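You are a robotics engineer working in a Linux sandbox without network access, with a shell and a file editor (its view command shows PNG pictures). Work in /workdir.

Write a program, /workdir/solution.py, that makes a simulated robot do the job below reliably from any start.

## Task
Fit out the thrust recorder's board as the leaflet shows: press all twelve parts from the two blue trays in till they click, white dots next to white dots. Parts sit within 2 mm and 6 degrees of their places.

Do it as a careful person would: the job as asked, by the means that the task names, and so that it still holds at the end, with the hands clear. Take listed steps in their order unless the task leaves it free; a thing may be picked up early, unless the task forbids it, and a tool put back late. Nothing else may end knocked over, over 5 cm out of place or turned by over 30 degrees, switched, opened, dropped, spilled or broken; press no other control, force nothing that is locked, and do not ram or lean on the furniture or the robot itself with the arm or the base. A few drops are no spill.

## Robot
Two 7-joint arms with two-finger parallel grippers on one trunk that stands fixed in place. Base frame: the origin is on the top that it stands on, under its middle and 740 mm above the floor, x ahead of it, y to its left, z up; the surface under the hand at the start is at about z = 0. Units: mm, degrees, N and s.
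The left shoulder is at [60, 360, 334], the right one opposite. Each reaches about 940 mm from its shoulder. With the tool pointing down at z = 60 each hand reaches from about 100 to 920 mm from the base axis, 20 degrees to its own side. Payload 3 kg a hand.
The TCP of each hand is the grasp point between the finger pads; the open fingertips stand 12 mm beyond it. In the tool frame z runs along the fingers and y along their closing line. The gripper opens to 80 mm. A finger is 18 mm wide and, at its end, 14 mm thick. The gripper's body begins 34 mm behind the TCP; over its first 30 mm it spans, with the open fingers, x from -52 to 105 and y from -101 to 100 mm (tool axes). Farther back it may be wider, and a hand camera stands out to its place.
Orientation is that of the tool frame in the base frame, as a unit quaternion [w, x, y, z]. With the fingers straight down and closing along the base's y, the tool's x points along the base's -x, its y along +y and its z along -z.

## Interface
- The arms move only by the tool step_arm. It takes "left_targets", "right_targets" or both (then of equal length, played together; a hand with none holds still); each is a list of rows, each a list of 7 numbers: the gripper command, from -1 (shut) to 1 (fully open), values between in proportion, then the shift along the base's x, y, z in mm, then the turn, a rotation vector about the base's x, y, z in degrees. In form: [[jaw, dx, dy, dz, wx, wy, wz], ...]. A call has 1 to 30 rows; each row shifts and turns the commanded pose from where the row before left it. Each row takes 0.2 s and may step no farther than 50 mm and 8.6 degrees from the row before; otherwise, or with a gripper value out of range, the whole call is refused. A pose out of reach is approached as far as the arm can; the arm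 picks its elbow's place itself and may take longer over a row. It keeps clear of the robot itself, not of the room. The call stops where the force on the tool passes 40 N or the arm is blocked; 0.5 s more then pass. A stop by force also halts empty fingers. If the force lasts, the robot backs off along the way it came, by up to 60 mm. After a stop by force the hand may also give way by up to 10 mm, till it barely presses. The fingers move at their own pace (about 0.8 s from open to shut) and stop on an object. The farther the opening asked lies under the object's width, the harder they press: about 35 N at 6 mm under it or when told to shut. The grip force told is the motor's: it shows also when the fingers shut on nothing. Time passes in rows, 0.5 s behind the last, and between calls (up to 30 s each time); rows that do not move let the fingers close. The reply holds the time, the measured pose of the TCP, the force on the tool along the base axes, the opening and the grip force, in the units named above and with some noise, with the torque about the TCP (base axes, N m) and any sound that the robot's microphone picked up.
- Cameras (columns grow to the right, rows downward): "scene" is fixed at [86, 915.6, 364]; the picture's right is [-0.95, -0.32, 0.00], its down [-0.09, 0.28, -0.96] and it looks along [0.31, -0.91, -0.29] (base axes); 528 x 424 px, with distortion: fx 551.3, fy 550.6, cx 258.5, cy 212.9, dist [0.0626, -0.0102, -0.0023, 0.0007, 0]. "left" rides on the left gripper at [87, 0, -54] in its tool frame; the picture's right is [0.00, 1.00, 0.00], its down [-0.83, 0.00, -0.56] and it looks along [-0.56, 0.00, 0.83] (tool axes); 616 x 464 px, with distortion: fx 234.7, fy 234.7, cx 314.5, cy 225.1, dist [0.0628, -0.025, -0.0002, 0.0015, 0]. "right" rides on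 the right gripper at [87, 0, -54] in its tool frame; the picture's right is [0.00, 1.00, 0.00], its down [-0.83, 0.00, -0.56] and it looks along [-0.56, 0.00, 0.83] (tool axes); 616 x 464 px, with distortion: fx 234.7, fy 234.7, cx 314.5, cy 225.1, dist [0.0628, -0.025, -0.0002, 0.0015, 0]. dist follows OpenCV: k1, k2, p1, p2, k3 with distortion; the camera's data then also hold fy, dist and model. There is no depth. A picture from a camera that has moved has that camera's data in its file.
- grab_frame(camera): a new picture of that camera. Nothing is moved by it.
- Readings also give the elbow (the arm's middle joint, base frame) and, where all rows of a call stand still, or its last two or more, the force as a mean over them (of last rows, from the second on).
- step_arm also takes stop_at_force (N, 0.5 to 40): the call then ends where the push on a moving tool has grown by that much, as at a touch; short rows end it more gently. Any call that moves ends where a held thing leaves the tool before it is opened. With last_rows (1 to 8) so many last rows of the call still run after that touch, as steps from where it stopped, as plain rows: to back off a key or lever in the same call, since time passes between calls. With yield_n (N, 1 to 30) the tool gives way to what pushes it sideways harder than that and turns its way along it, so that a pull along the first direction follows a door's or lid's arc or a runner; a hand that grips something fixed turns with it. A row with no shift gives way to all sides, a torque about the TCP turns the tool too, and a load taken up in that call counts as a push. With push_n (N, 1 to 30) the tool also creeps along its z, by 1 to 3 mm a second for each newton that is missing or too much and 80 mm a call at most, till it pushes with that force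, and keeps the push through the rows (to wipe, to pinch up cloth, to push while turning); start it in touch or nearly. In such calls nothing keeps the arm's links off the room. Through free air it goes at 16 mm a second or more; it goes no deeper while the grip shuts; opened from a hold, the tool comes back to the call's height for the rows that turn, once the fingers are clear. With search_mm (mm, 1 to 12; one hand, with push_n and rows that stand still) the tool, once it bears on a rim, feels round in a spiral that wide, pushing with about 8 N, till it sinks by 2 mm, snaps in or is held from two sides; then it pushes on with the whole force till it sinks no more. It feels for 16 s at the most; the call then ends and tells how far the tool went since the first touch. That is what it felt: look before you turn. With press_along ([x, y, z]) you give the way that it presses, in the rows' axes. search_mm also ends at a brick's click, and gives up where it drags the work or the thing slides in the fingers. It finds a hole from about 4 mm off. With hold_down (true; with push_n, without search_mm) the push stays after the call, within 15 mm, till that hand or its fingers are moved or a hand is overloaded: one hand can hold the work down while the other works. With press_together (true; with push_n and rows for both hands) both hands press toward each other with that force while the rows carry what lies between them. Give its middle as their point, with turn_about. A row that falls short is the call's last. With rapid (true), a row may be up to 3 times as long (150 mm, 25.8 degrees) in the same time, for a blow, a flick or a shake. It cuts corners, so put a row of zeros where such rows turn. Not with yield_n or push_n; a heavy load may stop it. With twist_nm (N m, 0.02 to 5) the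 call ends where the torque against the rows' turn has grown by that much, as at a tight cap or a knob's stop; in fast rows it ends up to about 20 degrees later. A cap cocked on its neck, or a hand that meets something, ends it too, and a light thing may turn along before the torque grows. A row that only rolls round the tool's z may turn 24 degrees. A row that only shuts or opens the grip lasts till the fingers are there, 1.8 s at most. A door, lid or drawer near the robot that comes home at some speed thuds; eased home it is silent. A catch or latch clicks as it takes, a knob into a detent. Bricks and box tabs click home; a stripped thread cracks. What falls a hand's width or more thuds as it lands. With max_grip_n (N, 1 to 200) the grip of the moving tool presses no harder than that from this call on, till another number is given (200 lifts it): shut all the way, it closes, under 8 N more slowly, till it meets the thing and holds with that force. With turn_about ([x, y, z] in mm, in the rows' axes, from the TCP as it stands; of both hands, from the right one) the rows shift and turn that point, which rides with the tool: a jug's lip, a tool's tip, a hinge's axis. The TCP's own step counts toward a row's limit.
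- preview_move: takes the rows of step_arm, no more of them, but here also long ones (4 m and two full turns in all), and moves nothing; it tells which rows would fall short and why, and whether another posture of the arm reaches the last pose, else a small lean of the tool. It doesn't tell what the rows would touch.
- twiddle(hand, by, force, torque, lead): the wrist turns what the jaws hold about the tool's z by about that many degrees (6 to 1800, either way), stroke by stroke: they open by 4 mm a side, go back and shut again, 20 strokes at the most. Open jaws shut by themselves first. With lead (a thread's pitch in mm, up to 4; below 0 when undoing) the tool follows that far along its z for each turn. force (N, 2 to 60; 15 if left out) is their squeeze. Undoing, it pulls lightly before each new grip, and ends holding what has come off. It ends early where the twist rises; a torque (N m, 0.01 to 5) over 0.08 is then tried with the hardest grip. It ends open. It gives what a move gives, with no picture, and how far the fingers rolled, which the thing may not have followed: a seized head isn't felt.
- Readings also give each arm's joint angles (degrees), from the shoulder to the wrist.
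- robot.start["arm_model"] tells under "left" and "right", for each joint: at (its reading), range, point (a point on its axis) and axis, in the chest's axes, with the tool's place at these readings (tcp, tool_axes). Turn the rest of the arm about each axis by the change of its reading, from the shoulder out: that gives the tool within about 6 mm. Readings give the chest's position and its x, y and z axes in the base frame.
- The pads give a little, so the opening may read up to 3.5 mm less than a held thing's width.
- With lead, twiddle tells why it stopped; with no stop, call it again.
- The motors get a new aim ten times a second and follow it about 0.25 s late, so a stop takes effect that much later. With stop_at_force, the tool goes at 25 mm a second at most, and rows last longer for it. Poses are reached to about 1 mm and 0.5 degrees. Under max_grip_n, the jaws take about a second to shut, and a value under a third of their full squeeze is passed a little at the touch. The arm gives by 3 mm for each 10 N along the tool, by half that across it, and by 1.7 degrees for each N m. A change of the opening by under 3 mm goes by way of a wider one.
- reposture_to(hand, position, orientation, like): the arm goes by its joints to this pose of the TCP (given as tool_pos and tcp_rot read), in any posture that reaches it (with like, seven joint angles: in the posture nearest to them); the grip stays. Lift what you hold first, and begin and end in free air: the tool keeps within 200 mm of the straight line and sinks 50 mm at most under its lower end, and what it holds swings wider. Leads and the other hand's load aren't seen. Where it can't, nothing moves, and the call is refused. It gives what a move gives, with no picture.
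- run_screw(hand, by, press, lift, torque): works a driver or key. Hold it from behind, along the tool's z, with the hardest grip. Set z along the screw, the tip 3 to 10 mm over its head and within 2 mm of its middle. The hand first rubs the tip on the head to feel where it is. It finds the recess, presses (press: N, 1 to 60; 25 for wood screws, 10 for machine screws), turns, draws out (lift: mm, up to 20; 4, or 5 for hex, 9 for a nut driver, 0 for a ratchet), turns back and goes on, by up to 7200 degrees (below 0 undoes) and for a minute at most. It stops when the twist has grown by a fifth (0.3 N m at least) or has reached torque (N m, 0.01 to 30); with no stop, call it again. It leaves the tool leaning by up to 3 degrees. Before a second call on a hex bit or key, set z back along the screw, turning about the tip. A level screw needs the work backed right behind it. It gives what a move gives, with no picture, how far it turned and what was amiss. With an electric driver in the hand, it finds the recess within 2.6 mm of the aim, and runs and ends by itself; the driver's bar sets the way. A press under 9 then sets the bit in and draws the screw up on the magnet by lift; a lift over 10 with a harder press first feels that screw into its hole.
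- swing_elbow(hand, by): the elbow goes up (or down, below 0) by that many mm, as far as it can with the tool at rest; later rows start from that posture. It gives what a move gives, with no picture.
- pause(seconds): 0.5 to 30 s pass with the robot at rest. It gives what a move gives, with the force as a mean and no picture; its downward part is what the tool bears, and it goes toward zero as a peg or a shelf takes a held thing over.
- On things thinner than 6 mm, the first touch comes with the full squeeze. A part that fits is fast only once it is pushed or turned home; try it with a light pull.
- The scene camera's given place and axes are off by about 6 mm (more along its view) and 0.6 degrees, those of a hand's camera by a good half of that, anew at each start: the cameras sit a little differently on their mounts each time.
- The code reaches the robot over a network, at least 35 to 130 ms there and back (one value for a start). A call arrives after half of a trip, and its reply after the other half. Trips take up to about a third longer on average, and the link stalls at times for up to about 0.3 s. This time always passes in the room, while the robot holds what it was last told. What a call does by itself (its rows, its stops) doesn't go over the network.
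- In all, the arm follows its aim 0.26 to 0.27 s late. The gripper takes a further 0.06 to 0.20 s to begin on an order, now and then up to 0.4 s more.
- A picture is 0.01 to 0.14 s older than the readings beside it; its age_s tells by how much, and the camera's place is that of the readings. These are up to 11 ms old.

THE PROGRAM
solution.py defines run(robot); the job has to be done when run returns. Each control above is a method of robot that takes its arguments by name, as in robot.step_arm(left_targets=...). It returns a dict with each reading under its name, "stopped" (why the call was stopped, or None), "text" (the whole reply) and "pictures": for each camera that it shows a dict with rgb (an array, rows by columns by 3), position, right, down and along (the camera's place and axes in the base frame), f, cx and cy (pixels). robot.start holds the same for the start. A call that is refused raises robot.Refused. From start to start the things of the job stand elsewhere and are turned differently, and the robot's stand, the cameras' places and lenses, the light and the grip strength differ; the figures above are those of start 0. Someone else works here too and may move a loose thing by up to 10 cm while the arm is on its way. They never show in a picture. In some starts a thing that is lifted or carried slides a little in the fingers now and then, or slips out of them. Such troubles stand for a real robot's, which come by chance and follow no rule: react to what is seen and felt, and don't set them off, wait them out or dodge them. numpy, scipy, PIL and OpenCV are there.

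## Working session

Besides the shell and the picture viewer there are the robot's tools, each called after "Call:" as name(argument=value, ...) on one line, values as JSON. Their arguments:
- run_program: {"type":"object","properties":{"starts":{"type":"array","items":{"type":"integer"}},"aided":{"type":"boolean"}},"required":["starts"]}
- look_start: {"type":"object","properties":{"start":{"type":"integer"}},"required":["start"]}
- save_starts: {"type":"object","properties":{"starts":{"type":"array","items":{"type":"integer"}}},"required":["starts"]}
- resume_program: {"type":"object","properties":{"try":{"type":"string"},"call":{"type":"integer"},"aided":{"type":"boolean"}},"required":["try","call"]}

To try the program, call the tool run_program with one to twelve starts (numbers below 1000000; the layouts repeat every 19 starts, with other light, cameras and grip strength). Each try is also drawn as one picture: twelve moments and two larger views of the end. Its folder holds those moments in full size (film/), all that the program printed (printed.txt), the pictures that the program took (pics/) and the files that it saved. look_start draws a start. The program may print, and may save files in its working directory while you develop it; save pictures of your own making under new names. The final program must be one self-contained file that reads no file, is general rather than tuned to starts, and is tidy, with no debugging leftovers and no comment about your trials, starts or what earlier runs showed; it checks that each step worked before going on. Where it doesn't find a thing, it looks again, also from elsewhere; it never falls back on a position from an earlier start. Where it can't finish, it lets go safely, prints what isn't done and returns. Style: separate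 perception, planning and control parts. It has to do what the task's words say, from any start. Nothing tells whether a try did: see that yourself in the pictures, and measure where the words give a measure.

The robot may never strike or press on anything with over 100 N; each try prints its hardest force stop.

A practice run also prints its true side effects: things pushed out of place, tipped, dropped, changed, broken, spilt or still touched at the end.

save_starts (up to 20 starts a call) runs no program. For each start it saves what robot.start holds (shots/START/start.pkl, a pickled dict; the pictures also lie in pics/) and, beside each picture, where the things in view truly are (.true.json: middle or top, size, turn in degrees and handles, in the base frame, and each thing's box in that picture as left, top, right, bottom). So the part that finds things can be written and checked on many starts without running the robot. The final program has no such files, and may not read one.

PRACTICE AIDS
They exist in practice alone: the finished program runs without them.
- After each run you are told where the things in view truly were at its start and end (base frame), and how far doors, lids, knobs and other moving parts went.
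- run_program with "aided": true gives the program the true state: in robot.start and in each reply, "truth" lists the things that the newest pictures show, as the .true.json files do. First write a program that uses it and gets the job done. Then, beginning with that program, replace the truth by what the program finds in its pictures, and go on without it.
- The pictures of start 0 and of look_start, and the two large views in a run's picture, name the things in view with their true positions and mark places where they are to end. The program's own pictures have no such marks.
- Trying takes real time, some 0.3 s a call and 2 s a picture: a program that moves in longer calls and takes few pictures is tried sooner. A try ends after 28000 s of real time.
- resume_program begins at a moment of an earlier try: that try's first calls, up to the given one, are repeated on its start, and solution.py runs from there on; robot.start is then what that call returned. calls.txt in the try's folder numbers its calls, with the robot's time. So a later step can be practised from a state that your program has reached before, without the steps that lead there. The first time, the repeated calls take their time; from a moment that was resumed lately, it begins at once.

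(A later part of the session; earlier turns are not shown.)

```bash
cd /workdir; cat src/r_arm.py src/n_sight.py
```

```text
# ======================================================================================================================
# Control: one arm
# ======================================================================================================================

class Setback(Exception):
    """A step did not work out; the message tells how."""


class Load:
    """A part in a hand: the hold that was taken, the part's pose in the tool's frame and the width that the jaws read."""

    def __init__(self, kind, hold, grip, width):
        self.kind, self.hold, self.grip, self.width = kind, hold, grip, width
        self.origins = []  # the tool's pose where the part lay, if this hand has picked it up
        self.has_clicked = False


def rows_along(start, way, jaw, pace=45., turn=8.):
    """Rows of step_arm that lead through the poses."""
    rows = []
    for pose in way:
        twist = start.twist_to(pose)
        count = int(np.ceil(max(norm(twist[:3]) / pace, norm(twist[3:]) / turn, 1)))
        rows += [[jaw, *map(float, twist / count)]] * count
        start = pose
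    return rows


class Arm:
    """One arm with its hand and its camera. Every move is laid out from where the hand is measured to be."""

    EMPTY_WIDTH = 1.5

    def __init__(self, robot, name, readings, sounds):
        self.robot, self.name, self.readings, self.sounds = robot, name, readings, sounds
        self.opening, self.load, self.table_z, self.casts = FULL_OPENING, None, 0., []
        self.eye = self.pose.inv() @ camera_of(robot.start['pictures'][name])
        chest = Pose(readings['chest position'], np.transpose(readings['chest axes']))
        self.linkage = Linkage(robot.start['arm_model'][name], chest)

    def reading(self, what):
        return self.readings[f'{self.name}_{what}']

    @property
    def pose(self):
        return Pose(self.reading('tool_pos'), Rotation.from_quat(np.roll(self.reading('tcp_rot'), -1)).as_matrix())

    @property
    def posture(self):
        return np.array(self.reading('joint angles'), float)

    @property
    def width(self):
        return float(self.reading('gripper_width'))

    @property
    def force(self):
        return np.array(self.reading('ft_force'), float)

    @property
    def jaw(self):
        return float(np.clip(2 * self.opening / FULL_OPENING - 1, -1, 1))

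    @property
    def body(self):
        """The boxes of the hand and of what it holds, in the tool's frame."""
        boxes = hand_boxes(round(self.width))
        return boxes + Boxes.between(*self.load.kind.shape.bounds).at(self.load.grip) if self.load else boxes

    @property
    def boxes(self):
        """The boxes of the whole arm where it is."""
        points = self.linkage.frames(self.posture)[0][0]
        return self.body.at(self.pose) + Boxes.rod(*points[1:3], 70) + Boxes.rod(*points[3:5], 70)

    def still(self, count):
        return [[self.jaw, 0, 0, 0, 0, 0, 0]] * count

    def play(self, rows, **options):
        """Runs the rows; gives the reason if they were stopped."""
        for begin in range(0, len(rows), 30):
            self.heed(self.robot.step_arm(**{f'{self.name}_targets': rows[begin:begin + 30]}, **options))
            if self.readings['stopped']:
                return self.readings['stopped']
        return None

    def heed(self, reply):
        """Takes in the reply to a move: listens for parts that snap in or pop out, and checks on what is held."""
        self.readings.update(reply)
        heard = ' '.join(line for line in reply['text'].splitlines() if line.startswith('heard'))
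        self.sounds.update(sound for sound in ('snap', 'pop') if sound in heard)
        load = self.load
        if load and 'snap' in heard:
            load.has_clicked = True
        if load and not load.has_clicked:
            if self.width < self.EMPTY_WIDTH:
                self.load = None
                raise Setback(f'the {load.kind.name} slipped out of the {self.name} hand')
            if abs(self.width - load.width) > 3:
                load.width = self.width
                raise Setback(f'the {load.kind.name} has turned in the {self.name} hand')

    def step(self, shift, rest=2):
        """Shifts the aim of the hand, whether or not the hand can follow it."""
        return self.play([[self.jaw, *map(float, shift), 0, 0, 0]] + self.still(rest))

    def move(self, way, pace, rest):
        """Sends the hand through poses, so many mm a row, and lets it rest for some rows; gives the reason of a stop."""
        return self.play(rows_along(self.pose, way, self.jaw, pace) + self.still(rest))

    def follow(self, way, pace=45., rest=1):
        """Moves through free air. What the arm had given under a load is made up in a second move."""
        if not self.move(way, pace, rest) and 3 < norm(way[-1].p - self.pose.p) < 15:
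            self.move(way[-1:], pace, rest)
        self.check_arrival(way[-1])

    def swing(self, posture, may_split=True):
        """Goes by the joints to a posture, in two halves if the robot won't at once; tells whether it got there."""
        pose = self.linkage.tools(posture)[0]
        turn = np.roll(Rotation.from_matrix(pose.R).as_quat(), 1)
        try:
            self.heed(self.robot.reposture_to(hand=self.name, position=pose.p.tolist(), orientation=turn.tolist(),
                                              like=posture.tolist()))
        except self.robot.Refused:
            halves = (self.posture + posture) / 2, posture
            return may_split and abs(posture - self.posture).max() > 60 and all(self.swing(half, False) for half in halves)
        self.check_arrival(pose)
        return True

    def check_arrival(self, pose):
        stopped, miss = self.readings['stopped'], self.pose.twist_to(pose)
        if stopped or norm(miss[:3]) > 5 or norm(miss[3:]) > 4:
            raise Setback(f'the {self.name} hand did not get where it was sent ({stopped or "out of reach"})')

    def try_gliding(self, ways, onward=()):
        """Follows the first of the ways that the robot finds open, and open on from there; tells whether one was."""
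        for way in ways:
            rows = rows_along(self.pose, [*way, *onward], self.jaw, 1e4, 1e4)
            if 'every row' in self.robot.preview_move(**{f'{self.name}_targets': rows})['text']:
                self.follow(way, 30. if self.load else 45., 2)
                return True
        return False

    def settle(self, pose, back, within=.5):
        """Comes exactly to a pose. The joints stick a little, so each correction comes in anew from `back`."""
        self.follow([pose.shifted(back), pose], 15.)
        for _ in range(4):
            miss = self.pose.twist_to(pose)
            if norm(np.cross(miss[:3], unit(back))) < within and norm(miss[:3]) < 1.2 and norm(miss[3:]) < .6:
                break
            self.follow([pose.shifted(back), pose.shifted(back), pose.shifted(back / 2), pose])

    def feel(self, shift, force):
        """Moves slowly by the shift, or till it meets that force; tells whether it met it."""
        return bool(self.play(rows_along(self.pose, [self.pose.shifted(shift)], self.jaw, 3.), stop_at_force=force))

    def ease_in(self, pose, direction, distance, force):
        """Lines up short of a pose and feels its way there along a direction. Gives how far short it was stopped."""
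        self.settle(pose.shifted(-distance * direction), -5 * direction)
        for _ in range(2):
            left = (pose.p - self.pose.p) @ direction
            if left > .5 and self.feel(left * direction, force):
                self.step(-.4 * direction)
                break
        return (pose.p - self.pose.p) @ direction

    def rub(self, shift, push, count=8):
        """Moves sideways in small steps and keeps pushing down with about that force; stops where something resists."""
        for share in [0, 0] + [1 / count] * count:
            if self.step(share * shift + np.clip(.25 * (self.force[2] - push), -1, 1) * Z) or norm(self.force[:2]) > 12:
                break

    def set_opening(self, opening):
        if opening != self.opening:
            self.opening = opening
            self.play(self.still(2))

    def grip(self, kind, pose, hold):
        """Shuts the fingers on a part. They centre it and square it up, but leave it where it is along their pads."""
        self.set_opening(0)
        self.play(self.still(2))
        if not max(hold.least_width - 3.5, self.EMPTY_WIDTH) < self.width < hold.width + 1.5:
            self.set_opening(max(hold.opening, self.width + 4))
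            raise Setback(f'the {self.name} hand did not get a proper hold of the {kind.name}')
        grip = hold.tool.inv()
        off = (self.pose.inv() @ pose).p - grip.p
        self.load = Load(kind, hold, grip.shifted(off * [1, 0, 1]), self.width)

    def release(self, wider=0):
        hold, self.load = self.load.hold, None
        self.set_opening(max(hold.letting_go, self.width + 4) + wider)

    def leave(self):
        """Rises from a part, as far as the arm can follow."""
        stopped = self.move(approach(self.pose), 14., 2)
        if stopped:
            raise Setback(f'the {self.name} hand is caught ({stopped})')

    def press(self, goal, entry, step, limit):
        """Pushes down in small steps till something clicks or resists, and eases off.

        `goal` is the tool's pose with the part home, `entry` how far above that the part meets its socket. Tells
        whether it clicked and how far above the goal the tool ended.
        """
        self.settle(goal.shifted((entry + 3) * Z), 4 * Z, .35)
        aim, clicks = self.pose.p[2], self.sounds['snap']
        while self.sounds['snap'] == clicks and aim > goal.p[2] - 14 and self.pose.p[2] > goal.p[2] - 3.5:
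            stopped, aim = self.step(-step * Z), aim - step
            if stopped or self.force[2] > (min(limit, 11) if self.pose.p[2] > goal.p[2] + entry else limit):
                break
        has_clicked = self.sounds['snap'] > clicks
        if has_clicked and limit > 10 and self.force[2] < 8:
            self.step(-step * Z)
            aim -= step
        height = self.pose.p[2] - goal.p[2]
        self.step(.8 * max(self.pose.p[2] - aim, 0) * Z)
        return has_clicked, height

    def is_held_down(self):
        """Pulls up lightly, and tells whether the held part resists."""
        self.step(3.5 * Z, 3)
        resists = self.force[2] < -4
        if resists:
            self.step(-3 * Z)
        return resists

    def look(self):
        """A new view from the hand's camera, placed by the tool's reading, in true colours and without the hand."""
        view = View(self.robot.grab_frame(camera=self.name)['pictures'][self.name], self.name, self.pose, self.eye)
        if view.camera.p[2] > 300 or not self.casts:
            self.casts.append(view.colour_cast())
        view.rgb /= np.median(self.casts, axis=0)
        return view.without(Shape(finger_solids(self.width) + HAND_SOLIDS[:1]), view.tool)


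# ======================================================================================================================
# Control: two arms in one room
# ======================================================================================================================

class Hands:
    """Moves the hands about the scene. While one works, the other waits high up at its side."""

    def __init__(self, robot, scene):
        readings, self.sounds = dict(robot.start), collections.Counter()
        self.arms = {hand: Arm(robot, hand, readings, self.sounds) for hand in SHOULDERS}
        self.scene, self.active = scene, 'left'

    def navigator(self, arm):
        other = self.arms[other_hand(arm.name)].boxes
        return Navigator(arm.name, arm.linkage, arm.body, self.scene.obstacles() + other, self.scene.bulky + other)

    def reaches(self, hand, goal, *onward):
        """Whether an arm has a posture for a pose and for gliding on from there, once the other arm is out of its way."""
        navigator = Navigator(hand, self.arms[hand].linkage, HAND_BOXES, self.scene.obstacles(), self.scene.bulky)
        return bool(navigator.entries(goal, onward, Navigator.HEIGHTS[0]))

    def try_hop(self, arm, goal, *onward, room=0.):
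        """As try_travel, for a goal so near that the hand can glide there."""
        navigator = self.navigator(arm)
        return (arm.body.at(goal).gap(navigator.obstacles) > room
                and arm.try_gliding(navigator.short_ways(arm.posture, arm.pose, goal, onward), onward))

    def try_travel(self, arm, goal, *onward, room=0.):
        """Takes a hand to a pose that leaves it so much room and from which it can glide on; tells whether it did."""
        navigator = self.navigator(arm)
        if arm.body.at(goal).gap(navigator.obstacles) <= room:
            return False
        if self.try_hop(arm, goal, *onward):
            return True
        for height in Navigator.HEIGHTS:
            for entry in navigator.entries(goal, onward, height):
                arm.try_gliding(navigator.exits(arm.posture, arm.pose, height))
                postures = navigator.swings(arm.posture, entry)
                if postures and all(arm.swing(posture) for posture in postures):
                    return arm.try_gliding([[goal]], onward)
        return False

    def park(self, arm):
        goals = parking_poses(arm.name)
        if min(norm(goal.p - arm.pose.p) for goal in goals) > 40 and not any(self.try_travel(arm, goal) for goal in goals):
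            raise Setback(f'the {arm.name} hand finds no way aside')

    def park_both(self):
        for arm in sorted(self.arms.values(), key=lambda arm: side_of(arm.name) * arm.pose.p[1]):
            self.park(arm)

    def rise(self):
        """Takes both hands straight up from where they start, and aside."""
        for arm in self.arms.values():
            self.scene.note_room(arm.pose.p[1] - 135, arm.pose.p[1] + 135)
            arm.follow([arm.pose.at_height(max(arm.pose.p[2], 400))])
        self.park_both()

    def engage(self, hand):
        """Makes room for a hand; gives its arm."""
        self.park(self.arms[other_hand(hand)])
        self.active = hand
        if self.scene.board:
            self.scene.board = self.scene.board.at_height(self.arms[hand].table_z)
        return self.arms[hand]


# ======================================================================================================================
# Planning: where to look from
# ======================================================================================================================

EYE_PLACE, EYE_SLANT = np.array([87., 0, -54]), 34.

# Between the hands, in their own axes: where the taker starts, the two poses that it looks from, and the giver's retreat.
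STAND_OFF, LOOK_ASKANCE, LOOK_CLOSE, BACK_OFF = (Pose([x, 0, -z]) for x, z in ((0, 110), (-45, 70), (0, 22), (0, 70)))


def vantage(target, yaw, tilt, slant, distance, aside=0.):
    """The tool's pose from which its camera sees a target from that distance, and that far from straight above."""
    turn = hand_turn(yaw, tilt)
    return Pose(target - distance * hand_turn(yaw, slant) @ rot(X * aside)[:, 2] - turn @ EYE_PLACE, turn)


def overhead_poses(y, x=390.):
    """Poses for a look straight down from high above, the best first."""
    return [vantage(np.array([x - back, y, 0]), 0, -EYE_SLANT, 0, 340) for back in (0, 40, 80)]


def survey_places(middle, count):
    """The places (y, x) to survey the table from: a row across it and two near the robot; not the same each time."""
    shift = (0, 35, -35)[count % 3]
    row = [(middle + offset + shift, 390 - abs(shift)) for offset in (-410, -240, -70, 70, 240, 410)]
    return row + [(y + shift / 2, 240.) for y in (-150, 150)]


def parking_poses(hand):
    """Where a hand waits, high up at its own side; the best first."""
    return [Pose([x, 350 * side_of(hand), z], DOWN) for x, z in ((350, 660), (400, 570), (430, 470))]


def calibration_poses(hand, board):
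    """For each of several quite different views of the board, the poses that would do, the best first."""
    ahead = bearing(hand, board.p) / 3
    wishes = ((0, -32, 0, 50), (0, 8, 0, -50), (-75, -15, 0, 0), (-35, -30, -40, -40), (35, 0, -20, 40), (75, -15, 0, 0))
    return [[vantage(board.p + [x, y, DECK_Z], ahead + yaw * share, tilt, tilt + EYE_SLANT - 4, distance)
             for distance, share in ((155, 1), (185, 1), (185, .6), (230, .6))] for yaw, tilt, x, y in wishes]


def new_angle_on(place, finding, views):
    """A measure of misfit for the direction of a look: first from above, then unlike the others and at the part's top."""
    top = finding.pose.R[:, 2] if finding else Z

    def misfit(direction):
        if not views:
            return angle_between(direction, Z)
        nearest = min(angle_between(direction, view.camera.p - place) for view in views)
        return 1.5 * max(0, 38 - nearest) + (abs(top[2]) < .7) * max(0, angle_between(direction, top) - 55)

    return misfit


def close_poses(scene, tools, target, misfit, liked):
    """Hands and poses for a close look at a place, the best first.

    `tools` has each hand's present pose, `misfit` tells by how many degrees a direction to look from is off the wish.
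    """
    choices = []
    for yaw, tilt, dip, aside, distance in itertools.product(range(-180, 180, 30), (12, 0, -20, -35, -50), (4, -12, -30),
                                                             (0, 25, -25), (130, 170, 220)):
        pose = vantage(target, yaw, tilt, tilt + EYE_SLANT + dip, distance, aside)
        direction = pose(EYE_PLACE) - target
        if angle_between(direction, Z) < 52:
            cost = misfit(direction) / 7 + (distance - 130) / 25 + (abs(dip) + abs(aside)) / 30 + abs(tilt + 10) / 40
            for hand, tool in tools.items():
                swing = abs(wrist_turn(hand, pose) - wrist_turn(hand, tool))
                choices.append((cost + strain(hand, pose) + swing / 120 + 3 * (hand != liked), hand, pose))
    obstacles, seen = scene.obstacles(), collections.Counter()
    for cost, hand, pose in sorted(choices, key=first):
        body, eye, turn = hand_boxes(FULL_OPENING).at(pose), pose(EYE_PLACE), (hand, *pose.R.round(2).flat)
        if (np.isfinite(cost) and seen[turn] < 2 and body.bottom() > 30 and body.gap(obstacles) > 6
                and Boxes.rod(eye, target + 20 * unit(eye - target)).gap(scene.bulky) > 0):
            seen[turn] += 1
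            yield hand, pose
```

```bash
cd /workdir; cat src/d_view.py; cat dev/z_log.py dev/z_focus.py dev/z_askew.py; cat dev/lg.sh dev/t_calls.py dev/pics.py dev/rv.py
```

```text
# ======================================================================================================================
# Perception: pictures, and fitting shapes to them
# ======================================================================================================================

def blur(image, sigma):
    return cv2.GaussianBlur(image, (0, 0), sigma, borderType=cv2.BORDER_REPLICATE).reshape(image.shape)


def grow(mask, radius):
    kernel = cv2.getStructuringElement(cv2.MORPH_ELLIPSE, (2 * radius + 1, 2 * radius + 1))
    return cv2.dilate(mask.astype(np.uint8), kernel) > 0


def fill_in(image, known):
    """The image with its unknown pixels replaced by the nearby known ones."""
    weight = known.astype(np.float32)[..., None]
    both = np.concatenate([image * weight, weight], axis=2)
    size = (both.shape[1], both.shape[0])
    wide = cv2.resize(blur(cv2.resize(both, None, fx=.25, fy=.25, interpolation=cv2.INTER_AREA), 2.), size)
    mix = blur(both, 1.5) + 3e-3 * wide + 1e-6 * both.mean((0, 1))
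    return mix[..., :3] / np.maximum(mix[..., 3:], 1e-12)


def camera_of(picture):
    u, _, vt = np.linalg.svd(np.array([picture['right'], picture['down'], picture['along']], float).T)
    return Pose(picture['position'], u @ vt)


class View:
    """A hand's picture freed of lens distortion. `eye` is the camera's pose on the tool, `clear` the usable pixels."""

    lens_maps = {}

    def __init__(self, picture, hand, tool, eye):
        self.hand, self.tool, self.camera = hand, tool, tool @ eye
        self.focal = np.array([picture['f'], picture.get('fy', picture['f'])])
        self.centre = np.array([picture['cx'], picture['cy']])
        self.size = picture['rgb'].shape[:2]
        lens = (*self.focal, *self.centre, *picture.get('dist', np.zeros(5)), *self.size)
        if lens not in self.lens_maps:
            matrix = np.array([[lens[0], 0, lens[2]], [0, lens[1], lens[3]], [0, 0, 1]])
            self.lens_maps[lens] = cv2.initUndistortRectifyMap(matrix, np.array(lens[4:9]), None, matrix,
                                                               self.size[::-1], cv2.CV_32FC1)
        across, down = self.lens_maps[lens]
        self.rgb = cv2.remap(np.ascontiguousarray(picture['rgb']), across, down, cv2.INTER_CUBIC,
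                             borderMode=cv2.BORDER_REPLICATE).astype(np.float32) / 255
        self.clear = self.whole = (across > 1) & (across < self.size[1] - 2) & (down > 1) & (down < self.size[0] - 2)

    def mounted(self, eye):
        """The same view, with the camera at another place on the tool."""
        view = copy.copy(self)
        view.camera = self.tool @ eye
        return view

    def without(self, shape, pose):
        """The same view, with a shape masked out."""
        view = copy.copy(self)
        view.clear = self.clear & ~grow(self.outline(shape, pose), 4)
        return view

    def colour_cast(self):
        """How the camera tints each colour, judged by the table, which must fill much of the view."""
        hues = (self.rgb + 1e-3) / (self.rgb[..., 1:2] + 1e-3) / WOOD_HUE
        return np.median(hues[self.clear & (abs(np.log(hues)) < .25).all(2)], axis=0)

    def unmasked(self):
        view = copy.copy(self)
        view.clear = self.whole
        return view

    def depth(self, points):
        return (np.asarray(points, float) - self.camera.p) @ self.camera.R[:, 2]

    def project(self, points):
        local = (np.asarray(points, float) - self.camera.p) @ self.camera.R
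        return local[..., :2] / np.maximum(local[..., 2:], 1.) * self.focal + self.centre

    def rays(self, pixels):
        """Directions through the pixels, scaled to a depth of one."""
        flat = (np.asarray(pixels, float) - self.centre) / self.focal
        return np.concatenate([flat, np.ones(flat.shape[:-1] + (1,))], axis=-1) @ self.camera.R.T

    def on_level(self, pixels, z):
        rays = self.rays(pixels)
        return self.camera.p + rays * ((z - self.camera.p[2]) / np.minimum(rays[..., 2:], -1e-3))

    def sees(self, points):
        """Which of the points fall on usable pixels."""
        u, v = np.moveaxis(np.round(self.project(points)).astype(int), -1, 0)
        inside = (self.depth(points) > 20) & (u >= 0) & (u < self.size[1]) & (v >= 0) & (v < self.size[0])
        return inside & self.clear[np.clip(v, 0, self.size[0] - 1), np.clip(u, 0, self.size[1] - 1)]

    def outline(self, shape, pose):
        """The pixels that a shape covers."""
        mask = np.zeros(self.size, np.uint8)
        for low, high in zip(shape.low, shape.high):
            corners = pose(list(itertools.product(*zip(low, high))))
            corners = corners[self.depth(corners) > 5]
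            if len(corners) > 2:
                pixels = np.clip(self.project(corners), -9000, 9000)
                cv2.fillConvexPoly(mask, cv2.convexHull(np.round(pixels).astype(np.int32)), 1)
        return mask > 0


class Patch:
    """The piece of a view round one shape. It compares the picture with a drawing of the shape at a given pose."""

    SOFTNESS = .85
    OUTLIER = .07

    def __init__(self, view, shape, pose, margin=12, hidden=None):
        self.view, self.shape = view, shape
        corners = pose(shape.box)
        pixels = view.project(corners)
        self.origin = np.maximum(np.floor(pixels.min(0)) - margin, 0).astype(int)
        end = np.minimum(np.ceil(pixels.max(0)) + margin, view.size[::-1]).astype(int)
        self.usable = bool(view.depth(corners).min() > 20 and (end - self.origin).min() > min(margin, 12) + 4)
        if self.usable:
            self.window = np.s_[self.origin[1]:end[1], self.origin[0]:end[0]]
            self.image = view.rgb[self.window]
            self.clear = view.clear[self.window] & (True if hidden is None else ~hidden[self.window])
            self.size = self.clear.shape
            self.usable = self.clear.mean() > .15

    def draw(self, pose, fine=1):
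        pixels = self.view.project(pose(self.shape.corners)) - self.origin
        return self.shape.draw(pixels, pose.inv()(self.view.camera.p), self.size, fine)

    def cover(self, pose, fine=4):
        """The shades that are in view, and for each how much of each pixel it covers."""
        canvas = self.draw(pose, fine)
        rows, columns = np.nonzero(canvas)
        numbers = canvas[rows, columns]
        shades = np.flatnonzero(np.bincount(numbers, minlength=1))
        cells = ((rows // fine) * self.size[1] + columns // fine) * len(shades) + np.searchsorted(shades, numbers)
        counts = np.bincount(cells, minlength=self.clear.size * len(shades))
        return shades - 1, counts.reshape(*self.size, len(shades)).astype(np.float32) / fine ** 2

    def compare(self, pose, coarse=0., fine=4):
        """Paints the drawing in the colours that suit the picture best; gives what is left over and the edges."""
        shades, cover = self.cover(pose, fine)
        if not len(shades):
            return None
        behind = fill_in(self.image, self.clear & ~grow(cover.sum(2) > .2, 2 + int(coarse)))
        image = blur(self.image, coarse) if coarse else self.image
        cover = blur(cover, np.hypot(self.SOFTNESS, coarse))
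        alpha = cover.sum(2)
        used = (alpha > .01) & ~grow(~self.clear, 1 + int(coarse))
        weights, own = cover[used], (image - (1 - alpha[..., None]) * behind)[used]
        mean = (weights.T @ image[used] + 1e-3) / (weights.sum(0)[:, None] + 2e-3)
        colours = np.linalg.solve(weights.T @ weights + .2 * np.eye(len(shades)), weights.T @ own + .2 * mean)
        painted = cover @ np.clip(colours, 0, 1).astype(np.float32)
        edges = [np.gradient(painted, axis=k)[used] - np.gradient(alpha, axis=k)[used][:, None] * behind[used]
                 for k in (1, 0)]
        return used, own - painted[used], edges

    def blotchiness(self, pose):
        """How unevenly the faces of the drawing are coloured in the picture. What lies behind the shape doesn't count."""
        cover = blur(self.cover(pose, 3)[1], self.SOFTNESS)
        inside = cover.sum(2) > .9
        weights, own = cover[inside], np.log(self.image[inside] + .1)
        colours = np.linalg.solve(weights.T @ weights + .05 * np.eye(weights.shape[1]),
                                  weights.T @ own + .05 * own.mean(0))
        return float(np.log1p(((own - weights @ colours) ** 2).sum(1) / .1 ** 2).mean())

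    def surface(self, pose, rays):
        """Roughly where rays meet the shape, or pass it: their first points on the boxes round its solids."""
        eye, local = pose.inv()(self.view.camera.p), rays @ pose.R
        bulky = np.argsort(-np.prod(self.shape.high - self.shape.low, axis=1))[:4]
        steps = 1 / np.where(abs(local) < 1e-6, 1e-6, local)[:, None]
        one, two = (self.shape.low[bulky] - eye) * steps, (self.shape.high[bulky] - eye) * steps
        enter, leave = np.minimum(one, two).max(2), np.maximum(one, two).min(2)
        miss = np.maximum(enter - leave, 0)
        best = np.argmin(enter + 100 * miss, axis=1)
        depth = np.take_along_axis(enter - miss / 2, best[:, None], 1)
        span = self.view.depth(pose(self.shape.box))
        return self.view.camera.p + rays * np.clip(depth, span.min(), span.max())

    def equations(self, pose, coarse=0.):
        """Normal equations for the twist of the shape that would make the drawing match the picture better."""
        compared = self.compare(pose, coarse, 2 if coarse else 4)
        if compared is None:
            return np.zeros((6, 6)), np.zeros(6)
        used, rest, (du, dv) = compared
        sharp = (du ** 2 + dv ** 2).sum(1) > 1e-4 / (1 + coarse) ** 2
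        rest, du, dv = rest[sharp], du[sharp], dv[sharp]
        pixels = np.argwhere(used)[sharp, ::-1] + self.origin
        view = self.view
        points = self.surface(pose, view.rays(pixels))
        flat, axes = (pixels - view.centre) / view.focal, view.camera.R.T
        flows = [(axes[k] - flat[:, k:k + 1] * axes[2]) * (view.focal[k] / view.depth(points))[:, None] for k in (0, 1)]
        flows = [np.c_[flow, np.radians(np.cross(points - pose.p, flow))] for flow in flows]
        slopes = -(du[:, :, None] * flows[0][:, None] + dv[:, :, None] * flows[1][:, None])
        trust = 1 / np.sqrt(1 + (rest ** 2).sum(1) / self.OUTLIER ** 2) / .1 ** 2
        weighted = (slopes * trust[:, None, None]).reshape(-1, 6)
        return weighted.T @ slopes.reshape(-1, 6), weighted.T @ rest.ravel()

    def guarded_equations(self, pose, coarse=0.):
        """The same, allowing for the shape being a little untrue: above all, one view says little about distance."""
        matrix, pull = self.equations(pose, coarse)
        middle = pose(self.shape.middle)
        ray, doubt, lever = middle - self.view.camera.p, np.diag([.1] * 3 + [1.] * 3) ** 2, np.eye(6)
        doubt[:3, :3] += np.outer(ray, ray) * .025 ** 2
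        lever[:3, 3:] = np.radians(skew(middle - pose.p))
        damping = np.linalg.inv(np.eye(6) + matrix @ lever @ doubt @ lever.T)
        return damping @ matrix, damping @ pull


COARSE_TO_FINE = (2., 2., 2., 1., 1., 0., 0., 0., 0.)
FINE = (1., 0., 0., 0.)
FLAT = np.array([1, 1, 0, 0, 0, 1.])


def align(patches, pose, slack, steps=COARSE_TO_FINE, axes=np.eye(3)):
    """Moves a pose till its drawings match the patches. Slack is how far it may be off, along and about the axes."""
    frame = np.kron(np.eye(2), axes)
    stiffness = frame @ np.diag(1 / np.maximum(slack, 1e-3) ** 2) @ frame.T
    start = pose
    for coarse in steps:
        sums = [patch.guarded_equations(pose, coarse) for patch in patches if patch.usable]
        matrix = stiffness + sum(s[0] for s in sums)
        step = np.linalg.solve(matrix, stiffness @ pose.twist_to(start) + sum(s[1] for s in sums))
        pose = pose.nudged(1.3 * step / max(1, norm(step[:3]) / 2, norm(step[3:]) / 8))
    return pose


# ---- development only ----
import pickle, time, traceback, os, sys
np.set_printoptions(precision=2,suppress=True,linewidth=200)
REPLAY=globals().get('REPLAY')
LOG=sys.stdout if REPLAY else open('log.txt','w')
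class Capped(BaseException): pass
CAP=1900
class Spy:
    def __init__(s,robot):
        s.r=robot; s.start=robot.start; s.Refused=robot.Refused; s.n=0; s.truth=[]; s.rec=None if REPLAY else open('rec.pkl','wb'); s.t=0; s.note('start',{},robot.start)
    def note(s,name,k,r):
        if isinstance(r,dict):
            s.truth=r.get('truth') or s.truth; s.t=r.get('t',s.t)
            r={**r,'pictures':{c:{**p,'rgb':cv2.imencode('.png',p['rgb'])[1]} for c,p in r.get('pictures',{}).items() if name in('start','grab_frame')}} if s.rec else r
        if s.rec: pickle.dump((name,k,r),s.rec); s.rec.flush()
    def __getattr__(s,n):
        def f(**k):
            s.n+=1
            if s.t>CAP: raise Capped
            try: r=getattr(s.r,n)(**k)
            except s.Refused as e: s.note(n,k,str(e)); log('   REFUSED',n,str(e)[:150]); raise
            s.note(n,k,r)
            if n=='preview_move':
                if 'every row' not in r['text']: log('   pv',r['text'].split()[0],r['text'].split('(row')[-1].replace('(1 is at the shoulder)','').replace(' reaches the last pose','').split('; it does')[0][:110])
            else:
                if r.get('stopped'): log('   stop',str(r['stopped']).replace('the force on the tool changed by as much as was asked','TOUCH').split('; the commanded')[0][11:170])
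                for l in r['text'].split('\n'):
                    if l.startswith('heard'): log('  ',l)
            return r
        return f
def log(*a): print('%4d'%SPY.n,*a,file=LOG,flush=True)
def P(p): return '%s y%.0f t%.0f'%(p.p.round(1),yaw_of(p),angle_between(-p.R[:,2],Z))
def truth_near(kind,pose,R=np.eye(3)):
    c=pose(kind.shape.middle); T=[t for t in SPY.truth if t['name'].split()[-1] in kind.name or t['name'].split()[1] in kind.name]
    T=[t for t in T if norm(c-t['centre'])<25]
    if not T: return ''
    t=min(T,key=lambda t:norm(c-t['centre'])); return 'TRUE d%s dyaw %.0f tilt %s'%(((c-t['centre'])@R).round(1),wrap(heading(pose.R[:,0])-t['yaw']),t['tilt'])
def after(owner,name,tell,before=None):
    old=owner[name] if isinstance(owner,dict) else getattr(owner,name)
    def new(*a,**k):
        t=time.process_time(); b=before(*a,**k) if before else None
        try: r=old(*a,**k)
        except Setback as e:
            if not hasattr(e,'told'): e.told=1; log('!!! SETBACK in',name,e)
            raise
        try: s=tell(r,b,*a,**k) if tell else None
        except Exception as e: s='LOGFAIL %r'%e
        t=time.process_time()-t
        if s: log(name,s,'(%.0fs)'%t if t>4 else '')
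        return r
    if isinstance(owner,dict): owner[name]=new
    else: setattr(owner,name,new)
G=globals()
after(G,'search_board',lambda r,b,*a:'%.2f %s %.0f'%(r[0],r[1].p.round(),heading(r[1].R[:,0])))
after(G,'calibrate',lambda r,b,v,*a:'%d views %s %s board %s %.1f misfit %.2f'%(len(v),r[0].p,rotvec(r[0].R),r[1].p,heading(r[1].R[:,0]),r[2]))
after(G,'recognise',lambda r,b,k,v,pl,*a:'%dv '%len(v)+('None %s %s'%(k[0].name,pl.round()) if r is None else '%s %s y%.0f up%s low%.1f s%.1f m%.2f %s'%(r.kind.name,r.pose(r.kind.shape.middle).round(1),heading(r.pose.R[:,0]),r.pose.R[2].round(1),lowest(r.kind,r.pose),r.strength,r.margin,truth_near(r.kind,r.pose))))
after(G,'refit',lambda r,b,k,v,p,*a:'%dv %s s%.1f %s'%(len(v),p.twist_to(r[0])[[0,1,2,5]].round(1),r[1],truth_near(k,r[0])))
after(G,'fit_grip',lambda r,b,v,k,g,*x:'%s marks %s %s'%(g.twist_to(r).round(1),[round(sum(c.marks(k,v.tool@r@Pose(R=rot(Z*t))) for c in gather([v],(v.tool@r)(k.shape.middle),k.radius+3,()))) for t in(0,180)],truth_near(k,v.tool@r,v.tool.R)))
after(G,'fit_offered',lambda r,b,k,o,v,p:'%s facing %.0f dot %.0f %s'%(p.twist_to(r[0]).round(1),heading(r[1].R[:,0]),r[2],truth_near(k,r[0])))
_tb=track_board
def track_board(*a):
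    r=_tb(*a); G['LIKE']=r[0]; return r
after(Scout,'follow_board',lambda r,b,s,*a:'%s %.2f %s'%(r,LIKE,b.twist_to(s.scene.board)[[0,1,2,5]].round(1)),lambda s,*a:s.scene.board)
after(Scene,'note_all',lambda r,b,s,o:'leaflet %s trays %s\n      '%(s.leaflet.p.round(),[t.p[:2].round().tolist() for t in s.trays])+' '.join('%s%s%s'%(p.kind.name[:4],p.place[:2].round().astype(int).tolist(),'' if p.is_likely else '?') for p in s.parts))
after(Fitter,'advance',None,lambda s,k:log('=====',k.label,'t=%.0f cpu=%.0f'%(SPY.t,time.process_time())))
after(Fitter,'pick',None,lambda s,h,p,o:log('pick',h,P(p.pose@o.tool),'in part',o.tool.p.round(1),'open',o.opening,'cost %.1f'%o.cost))
after(Fitter,'drag',None,lambda s,a,p,t,sh:log('drag',a.name,P(p.pose@t),sh))
after(Fitter,'hand_over',None,lambda s,a,b,t,m:log('hand_over',m.p,P(m@t.tool)))
after(Fitter,'put_down',lambda r,b,s,a:str(s.scene.parts[0].place.round()))
after(Fitter,'make_safe',lambda *a:'done')
after(Scout,'feel_table_height',lambda r,b,s,a:'%.2f'%r)
after(Fitter,'push_home',lambda r,*a:str(r))
after(Arm,'is_held_down',lambda r,b,a:'%s %s'%(r,a.force))
after(Scout,'sees_seated',lambda r,*a:'' if r else 'NO')
after(Hands,'try_travel',lambda r,b,s,a,g,*x,**k:'' if r else 'NO %s %s'%(a.name,P(g)))
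after(Arm,'swing',lambda r,b,a,q,*x:'%s off %s'%(q.round(),(a.posture-q).round()) if r and abs(a.posture-q).max()>12 else '')
after(Arm,'ease_in',lambda r,b,a,p,*x:'short %.1f off %s F %s'%(r,((a.pose.p-p.p)@p.R).round(1),a.force))
after(G,'buzzer_spin',lambda r,b,v,p:'%d %s'%(r,truth_near(BUZZER,p)))
after(Arm,'rub',lambda r,b,a,*x:' '.join('%.1f/%.0f/%.0f'%(p[2],f[2],norm(f[:2])) for p,f in STEPS),lambda *a:STEPS.clear())
after(Arm,'grip',lambda r,b,a,k,p,h:'w %.1f/%.1f F %s'%(a.width,h.width,a.force))
STEPS=[]
after(Arm,'step',lambda r,b,a,*x:STEPS.append((a.pose.p,a.force)))
after(Arm,'press',lambda r,b,a,g,*x:'%s h%.1f %s '%(*r,P(g))+' '.join('%.1f/%.0f'%(p[2]-g.p[2],f[2]) for p,f in STEPS)+' side %s F %s'%(((STEPS[-2][0]-g.p)@g.R)[:2].round(1),(STEPS[-2][1]@g.R)[:2].round()),lambda *a:STEPS.clear())
for _n in('find','get_bearings','survey','confirm'): after(Scout,_n,None)
for _n in('take_stock','seat','check_seated'): after(Fitter,_n,None)
after(Fitter,'inspect',lambda *a:'done',lambda s:log('===== INSPECT'))
Fitter.MOST_STEPS=10
_run=run
def run(robot):
    global SPY
    SPY=Spy(robot)
    try: _run(SPY)
    except Capped: log('CAPPED')
    except Exception: log(traceback.format_exc()); raise
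    log('END t=%.0f cpu=%.0f'%(SPY.t,time.process_time()))


# ---- focus experiment ----
BOARDS={0:(356,4,-94),1:(338,-80,-3),2:(354,6,-91),3:(338,-72,-84),4:(365,40,-90),5:(378,-159,-69),6:(258,40,-92),7:(351,-65,-86),8:(362,-73,-94),9:(324,48,-93),10:(392,-9,-87),11:(313,88,-92),12:(379,-60,-87),13:(326,-45,-89),14:(365,90,-90),15:(362,103,-6),16:(306,101,-87),17:(292,-79,-159),18:(394,240,-106)}
FOCUS={0:'CURRENT DISPLAY',1:'BUZZER POWER',2:'CPU BUZZER+',3:'CLOCK/ BUZZER-',4:'THRUST TORQUE',7:'CLOCK RELAY',9:'CLOCK',10:'FUSE MOTOR POWER',11:'THRUST TORQUE',12:'CURRENT/ MENU',13:'MOTOR POWER',14:'BUZZER+ CURRENT/',16:'CURRENT CLOCK',17:'CURRENT CPU',15:'BUZZER',18:'BUZZER CLOCK'}
CAP=620; Fitter.MOST_STEPS=6
def focus():
    if 'PLAN' not in G:
        b=[t for t in SPY.start['truth'] if 'carrier' in t['name']][0]; n=min(BOARDS,key=lambda k:norm(np.r_[b['centre'][:2],b['yaw']]-BOARDS[k]))
        G['PLAN']={w.strip('+-/'):w[-1] for w in FOCUS[n].split()}; log('layout',n,PLAN)
    return PLAN
Fitter.waiting=lambda s:[k for l in focus() for k in SOCKETS if k.label==l and k not in s.scene.seated]
_seat_choices=seat_choices
def seat_choices(scene,socket,*a):
    err={'+':12,'-':-12}.get(focus().get(socket.label),0)
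    return [(c,p@Pose(R=rot(Z*err))) for c,p in _seat_choices(scene,socket,*a)]
_advance=Fitter.advance
def advance(s,socket):
    if focus()[socket.label]!='/': return _advance(s,socket)
    PLAN[socket.label]=''; part=s.scout.find(socket.kind)
    H=[h for h in holds(part.kind,Z,(33,-33),0) if abs(h.tool.R[0,1])>.9]
    for hand,hold in one_of_each_turn(pick_choices(s.scene,part,H)):
        tool=part.pose@hold.tool
        if s.can_reach(hand,tool) and s.get_above(hand,tool,hold.opening):
            arm=s.pick(hand,part,hold); hold.side=max((rot(X*a)@Z for a in(74,-74)),key=lambda v:-v@hold.tool.R[:,2]); log('ON EDGE'); s.put_down(arm); return
Fitter.advance=advance


# ---- one askew insertion of the buzzer, in some layouts ----
_seat_choices=seat_choices
def seat_choices(scene,socket,*a):
    err=0
    if socket.kind is BUZZER and not G.get('ASKEW'):
        b=[t for t in SPY.start['truth'] if 'carrier' in t['name']][0]
        err=12*(norm(np.subtract(b['centre'][:2],(338,-72)))<4)-12*(norm(np.subtract(b['centre'][:2],(313,88)))<4)
    return [(c,p@Pose(R=rot(Z*err))) for c,p in _seat_choices(scene,socket,*a)]
after(Fitter,'let_go_of_seated',None,lambda s,a,k,c:k.kind is BUZZER and G.update(ASKEW=1))
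#!/bin/bash
cd /workdir; cut -c1-${2:-200} $(ls -d runs/*_start$1 | tail -1)/log.txt | sed 's/  */ /g; s/\[ /[/g'
from replay import *
np.set_printoptions(precision=0,suppress=True,linewidth=220)
def pose(r,h): return Pose(r[h+'_tool_pos'],Rotation.from_quat(np.roll(r[h+'_tcp_rot'],-1)).as_matrix())
R=records(rundir(sys.argv[1])); a,b=int(sys.argv[2]),int(sys.argv[3])
for i in range(a,b+1):
    n,k,r=R[i]; h=k.get('hand') or k.get('camera') or [x for x in k if 'targets' in x][0][:-8]
    s=f'{i} {n[:7]} {h[0]} '
    if n=='reposture_to': s+=f"to {np.array(k['position'])} like {np.array(k['like'])} "
    if n in('step_arm','preview_move'): rows=np.array(k[h+'_targets']); s+=f"{len(rows)}r sum {rows[:,1:].sum(0)} jaw {(rows[-1,0]+1)*40:.0f} "
    if isinstance(r,str): s+='REFUSED'
    elif n=='preview_move': s+='ok' if 'every row' in r['text'] else r['text'][-260:]
    elif n!='grab_frame':
        p=pose(r,h); s+=f"-> {p.p} y{yaw_of(p):.0f} t{angle_between(-p.R[:,2],Z):.0f} q {np.array(r[h+'_joint angles'])} w{r[h+'_gripper_width']:.1f} F{np.array(r[h+'_ft_force'])} {(r['stopped'] or '')[:60]} "+' '.join(l for l in r['text'].split('\n') if l.startswith('heard'))
    print(s.replace('  ',' ').replace('  ',' '))
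from replay import *
R=records(rundir(sys.argv[1]))
crop=[int(v) for v in os.environ.get('CROP','0,464,0,616').split(',')]; sc=float(os.environ.get('SC',.7)); ims=[]
for n in sys.argv[2:]:
    k=int(n)
    while R[k][0]!='grab_frame': k-=1
    im=list(unpack(R[k][2])['pictures'].values())[0]['rgb'][crop[0]:crop[1],crop[2]:crop[3]][::-1,::-1,::-1]
    im=cv2.resize(im,None,fx=sc,fy=sc,interpolation=cv2.INTER_CUBIC if sc>1 else cv2.INTER_AREA); cv2.putText(im,str(k),(3,14),0,.5,(255,255,255),1); ims.append(im)
tile(ims,min(len(ims),max(1,1700//ims[0].shape[1])))
"""views of a recorded run by call number, with logged calibration; truth by call"""
from replay import *
import re
class Run:
    def __init__(s,run,wb=True):
        s.dir=rundir(run); s.R=records(s.dir); s.st=unpack(s.R[0][2]); s.L=open(s.dir+'/log.txt').read().split('\n'); s.rd=dict(s.st)
        class Rb:
            start=s.st
            def grab_frame(q,camera): return s.r
        s.A={h:Arm(Rb(),h,s.rd,collections.Counter()) for h in SHOULDERS}; s.wb=wb
        for l in s.L:
            if ' calibrate ' in l:
                a=[np.array(x.split(),float) for x in re.findall(r'\[([^\]]*)\]',l)]; n=int(l.split()[0])
                while s.R[n][0]!='grab_frame': n-=1
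                h=s.R[n][1]['camera']; s.A[h].eye=Pose(a[0],rot(a[1])); s.A[h].table_z=a[2][2]; s.board0=Pose(a[2],rot(Z*float(l.split(']')[-1].split()[0])))
        for n in s.grabs(0,25): s.view(n)
    def grabs(s,a,b): return [n for n in range(a,min(b+1,len(s.R))) if s.R[n][0]=='grab_frame']
    def view(s,n):
        k=n
        while k and (s.R[k][0] not in('step_arm','reposture_to') or isinstance(s.R[k][2],str)): k-=1
        s.rd.update(s.R[k][2]); s.r=unpack(s.R[n][2]); a=s.A[s.R[n][1]['camera']]; v=a.look(); v.width=a.width; v.n=n
        if not s.wb: v.rgb*=np.median(a.casts,0)
        return v
    def truth(s,a,b):
        T=[]
        for n in range(min(b,len(s.R)-1),a-1,-1):
            r=s.R[n][2]
            for t in (r.get('truth') or []) if isinstance(r,dict) and s.R[n][0]=='grab_frame' else []:
                if not any(u['name']==t['name'] and norm(np.subtract(u['centre'],t['centre']))<3 for u in T): T.append(t)
        return T
def kind_of(t):
    w=t['name'].split(); return KN.get(w[1]) if len(w)>1 and 'tray' not in w else None
```

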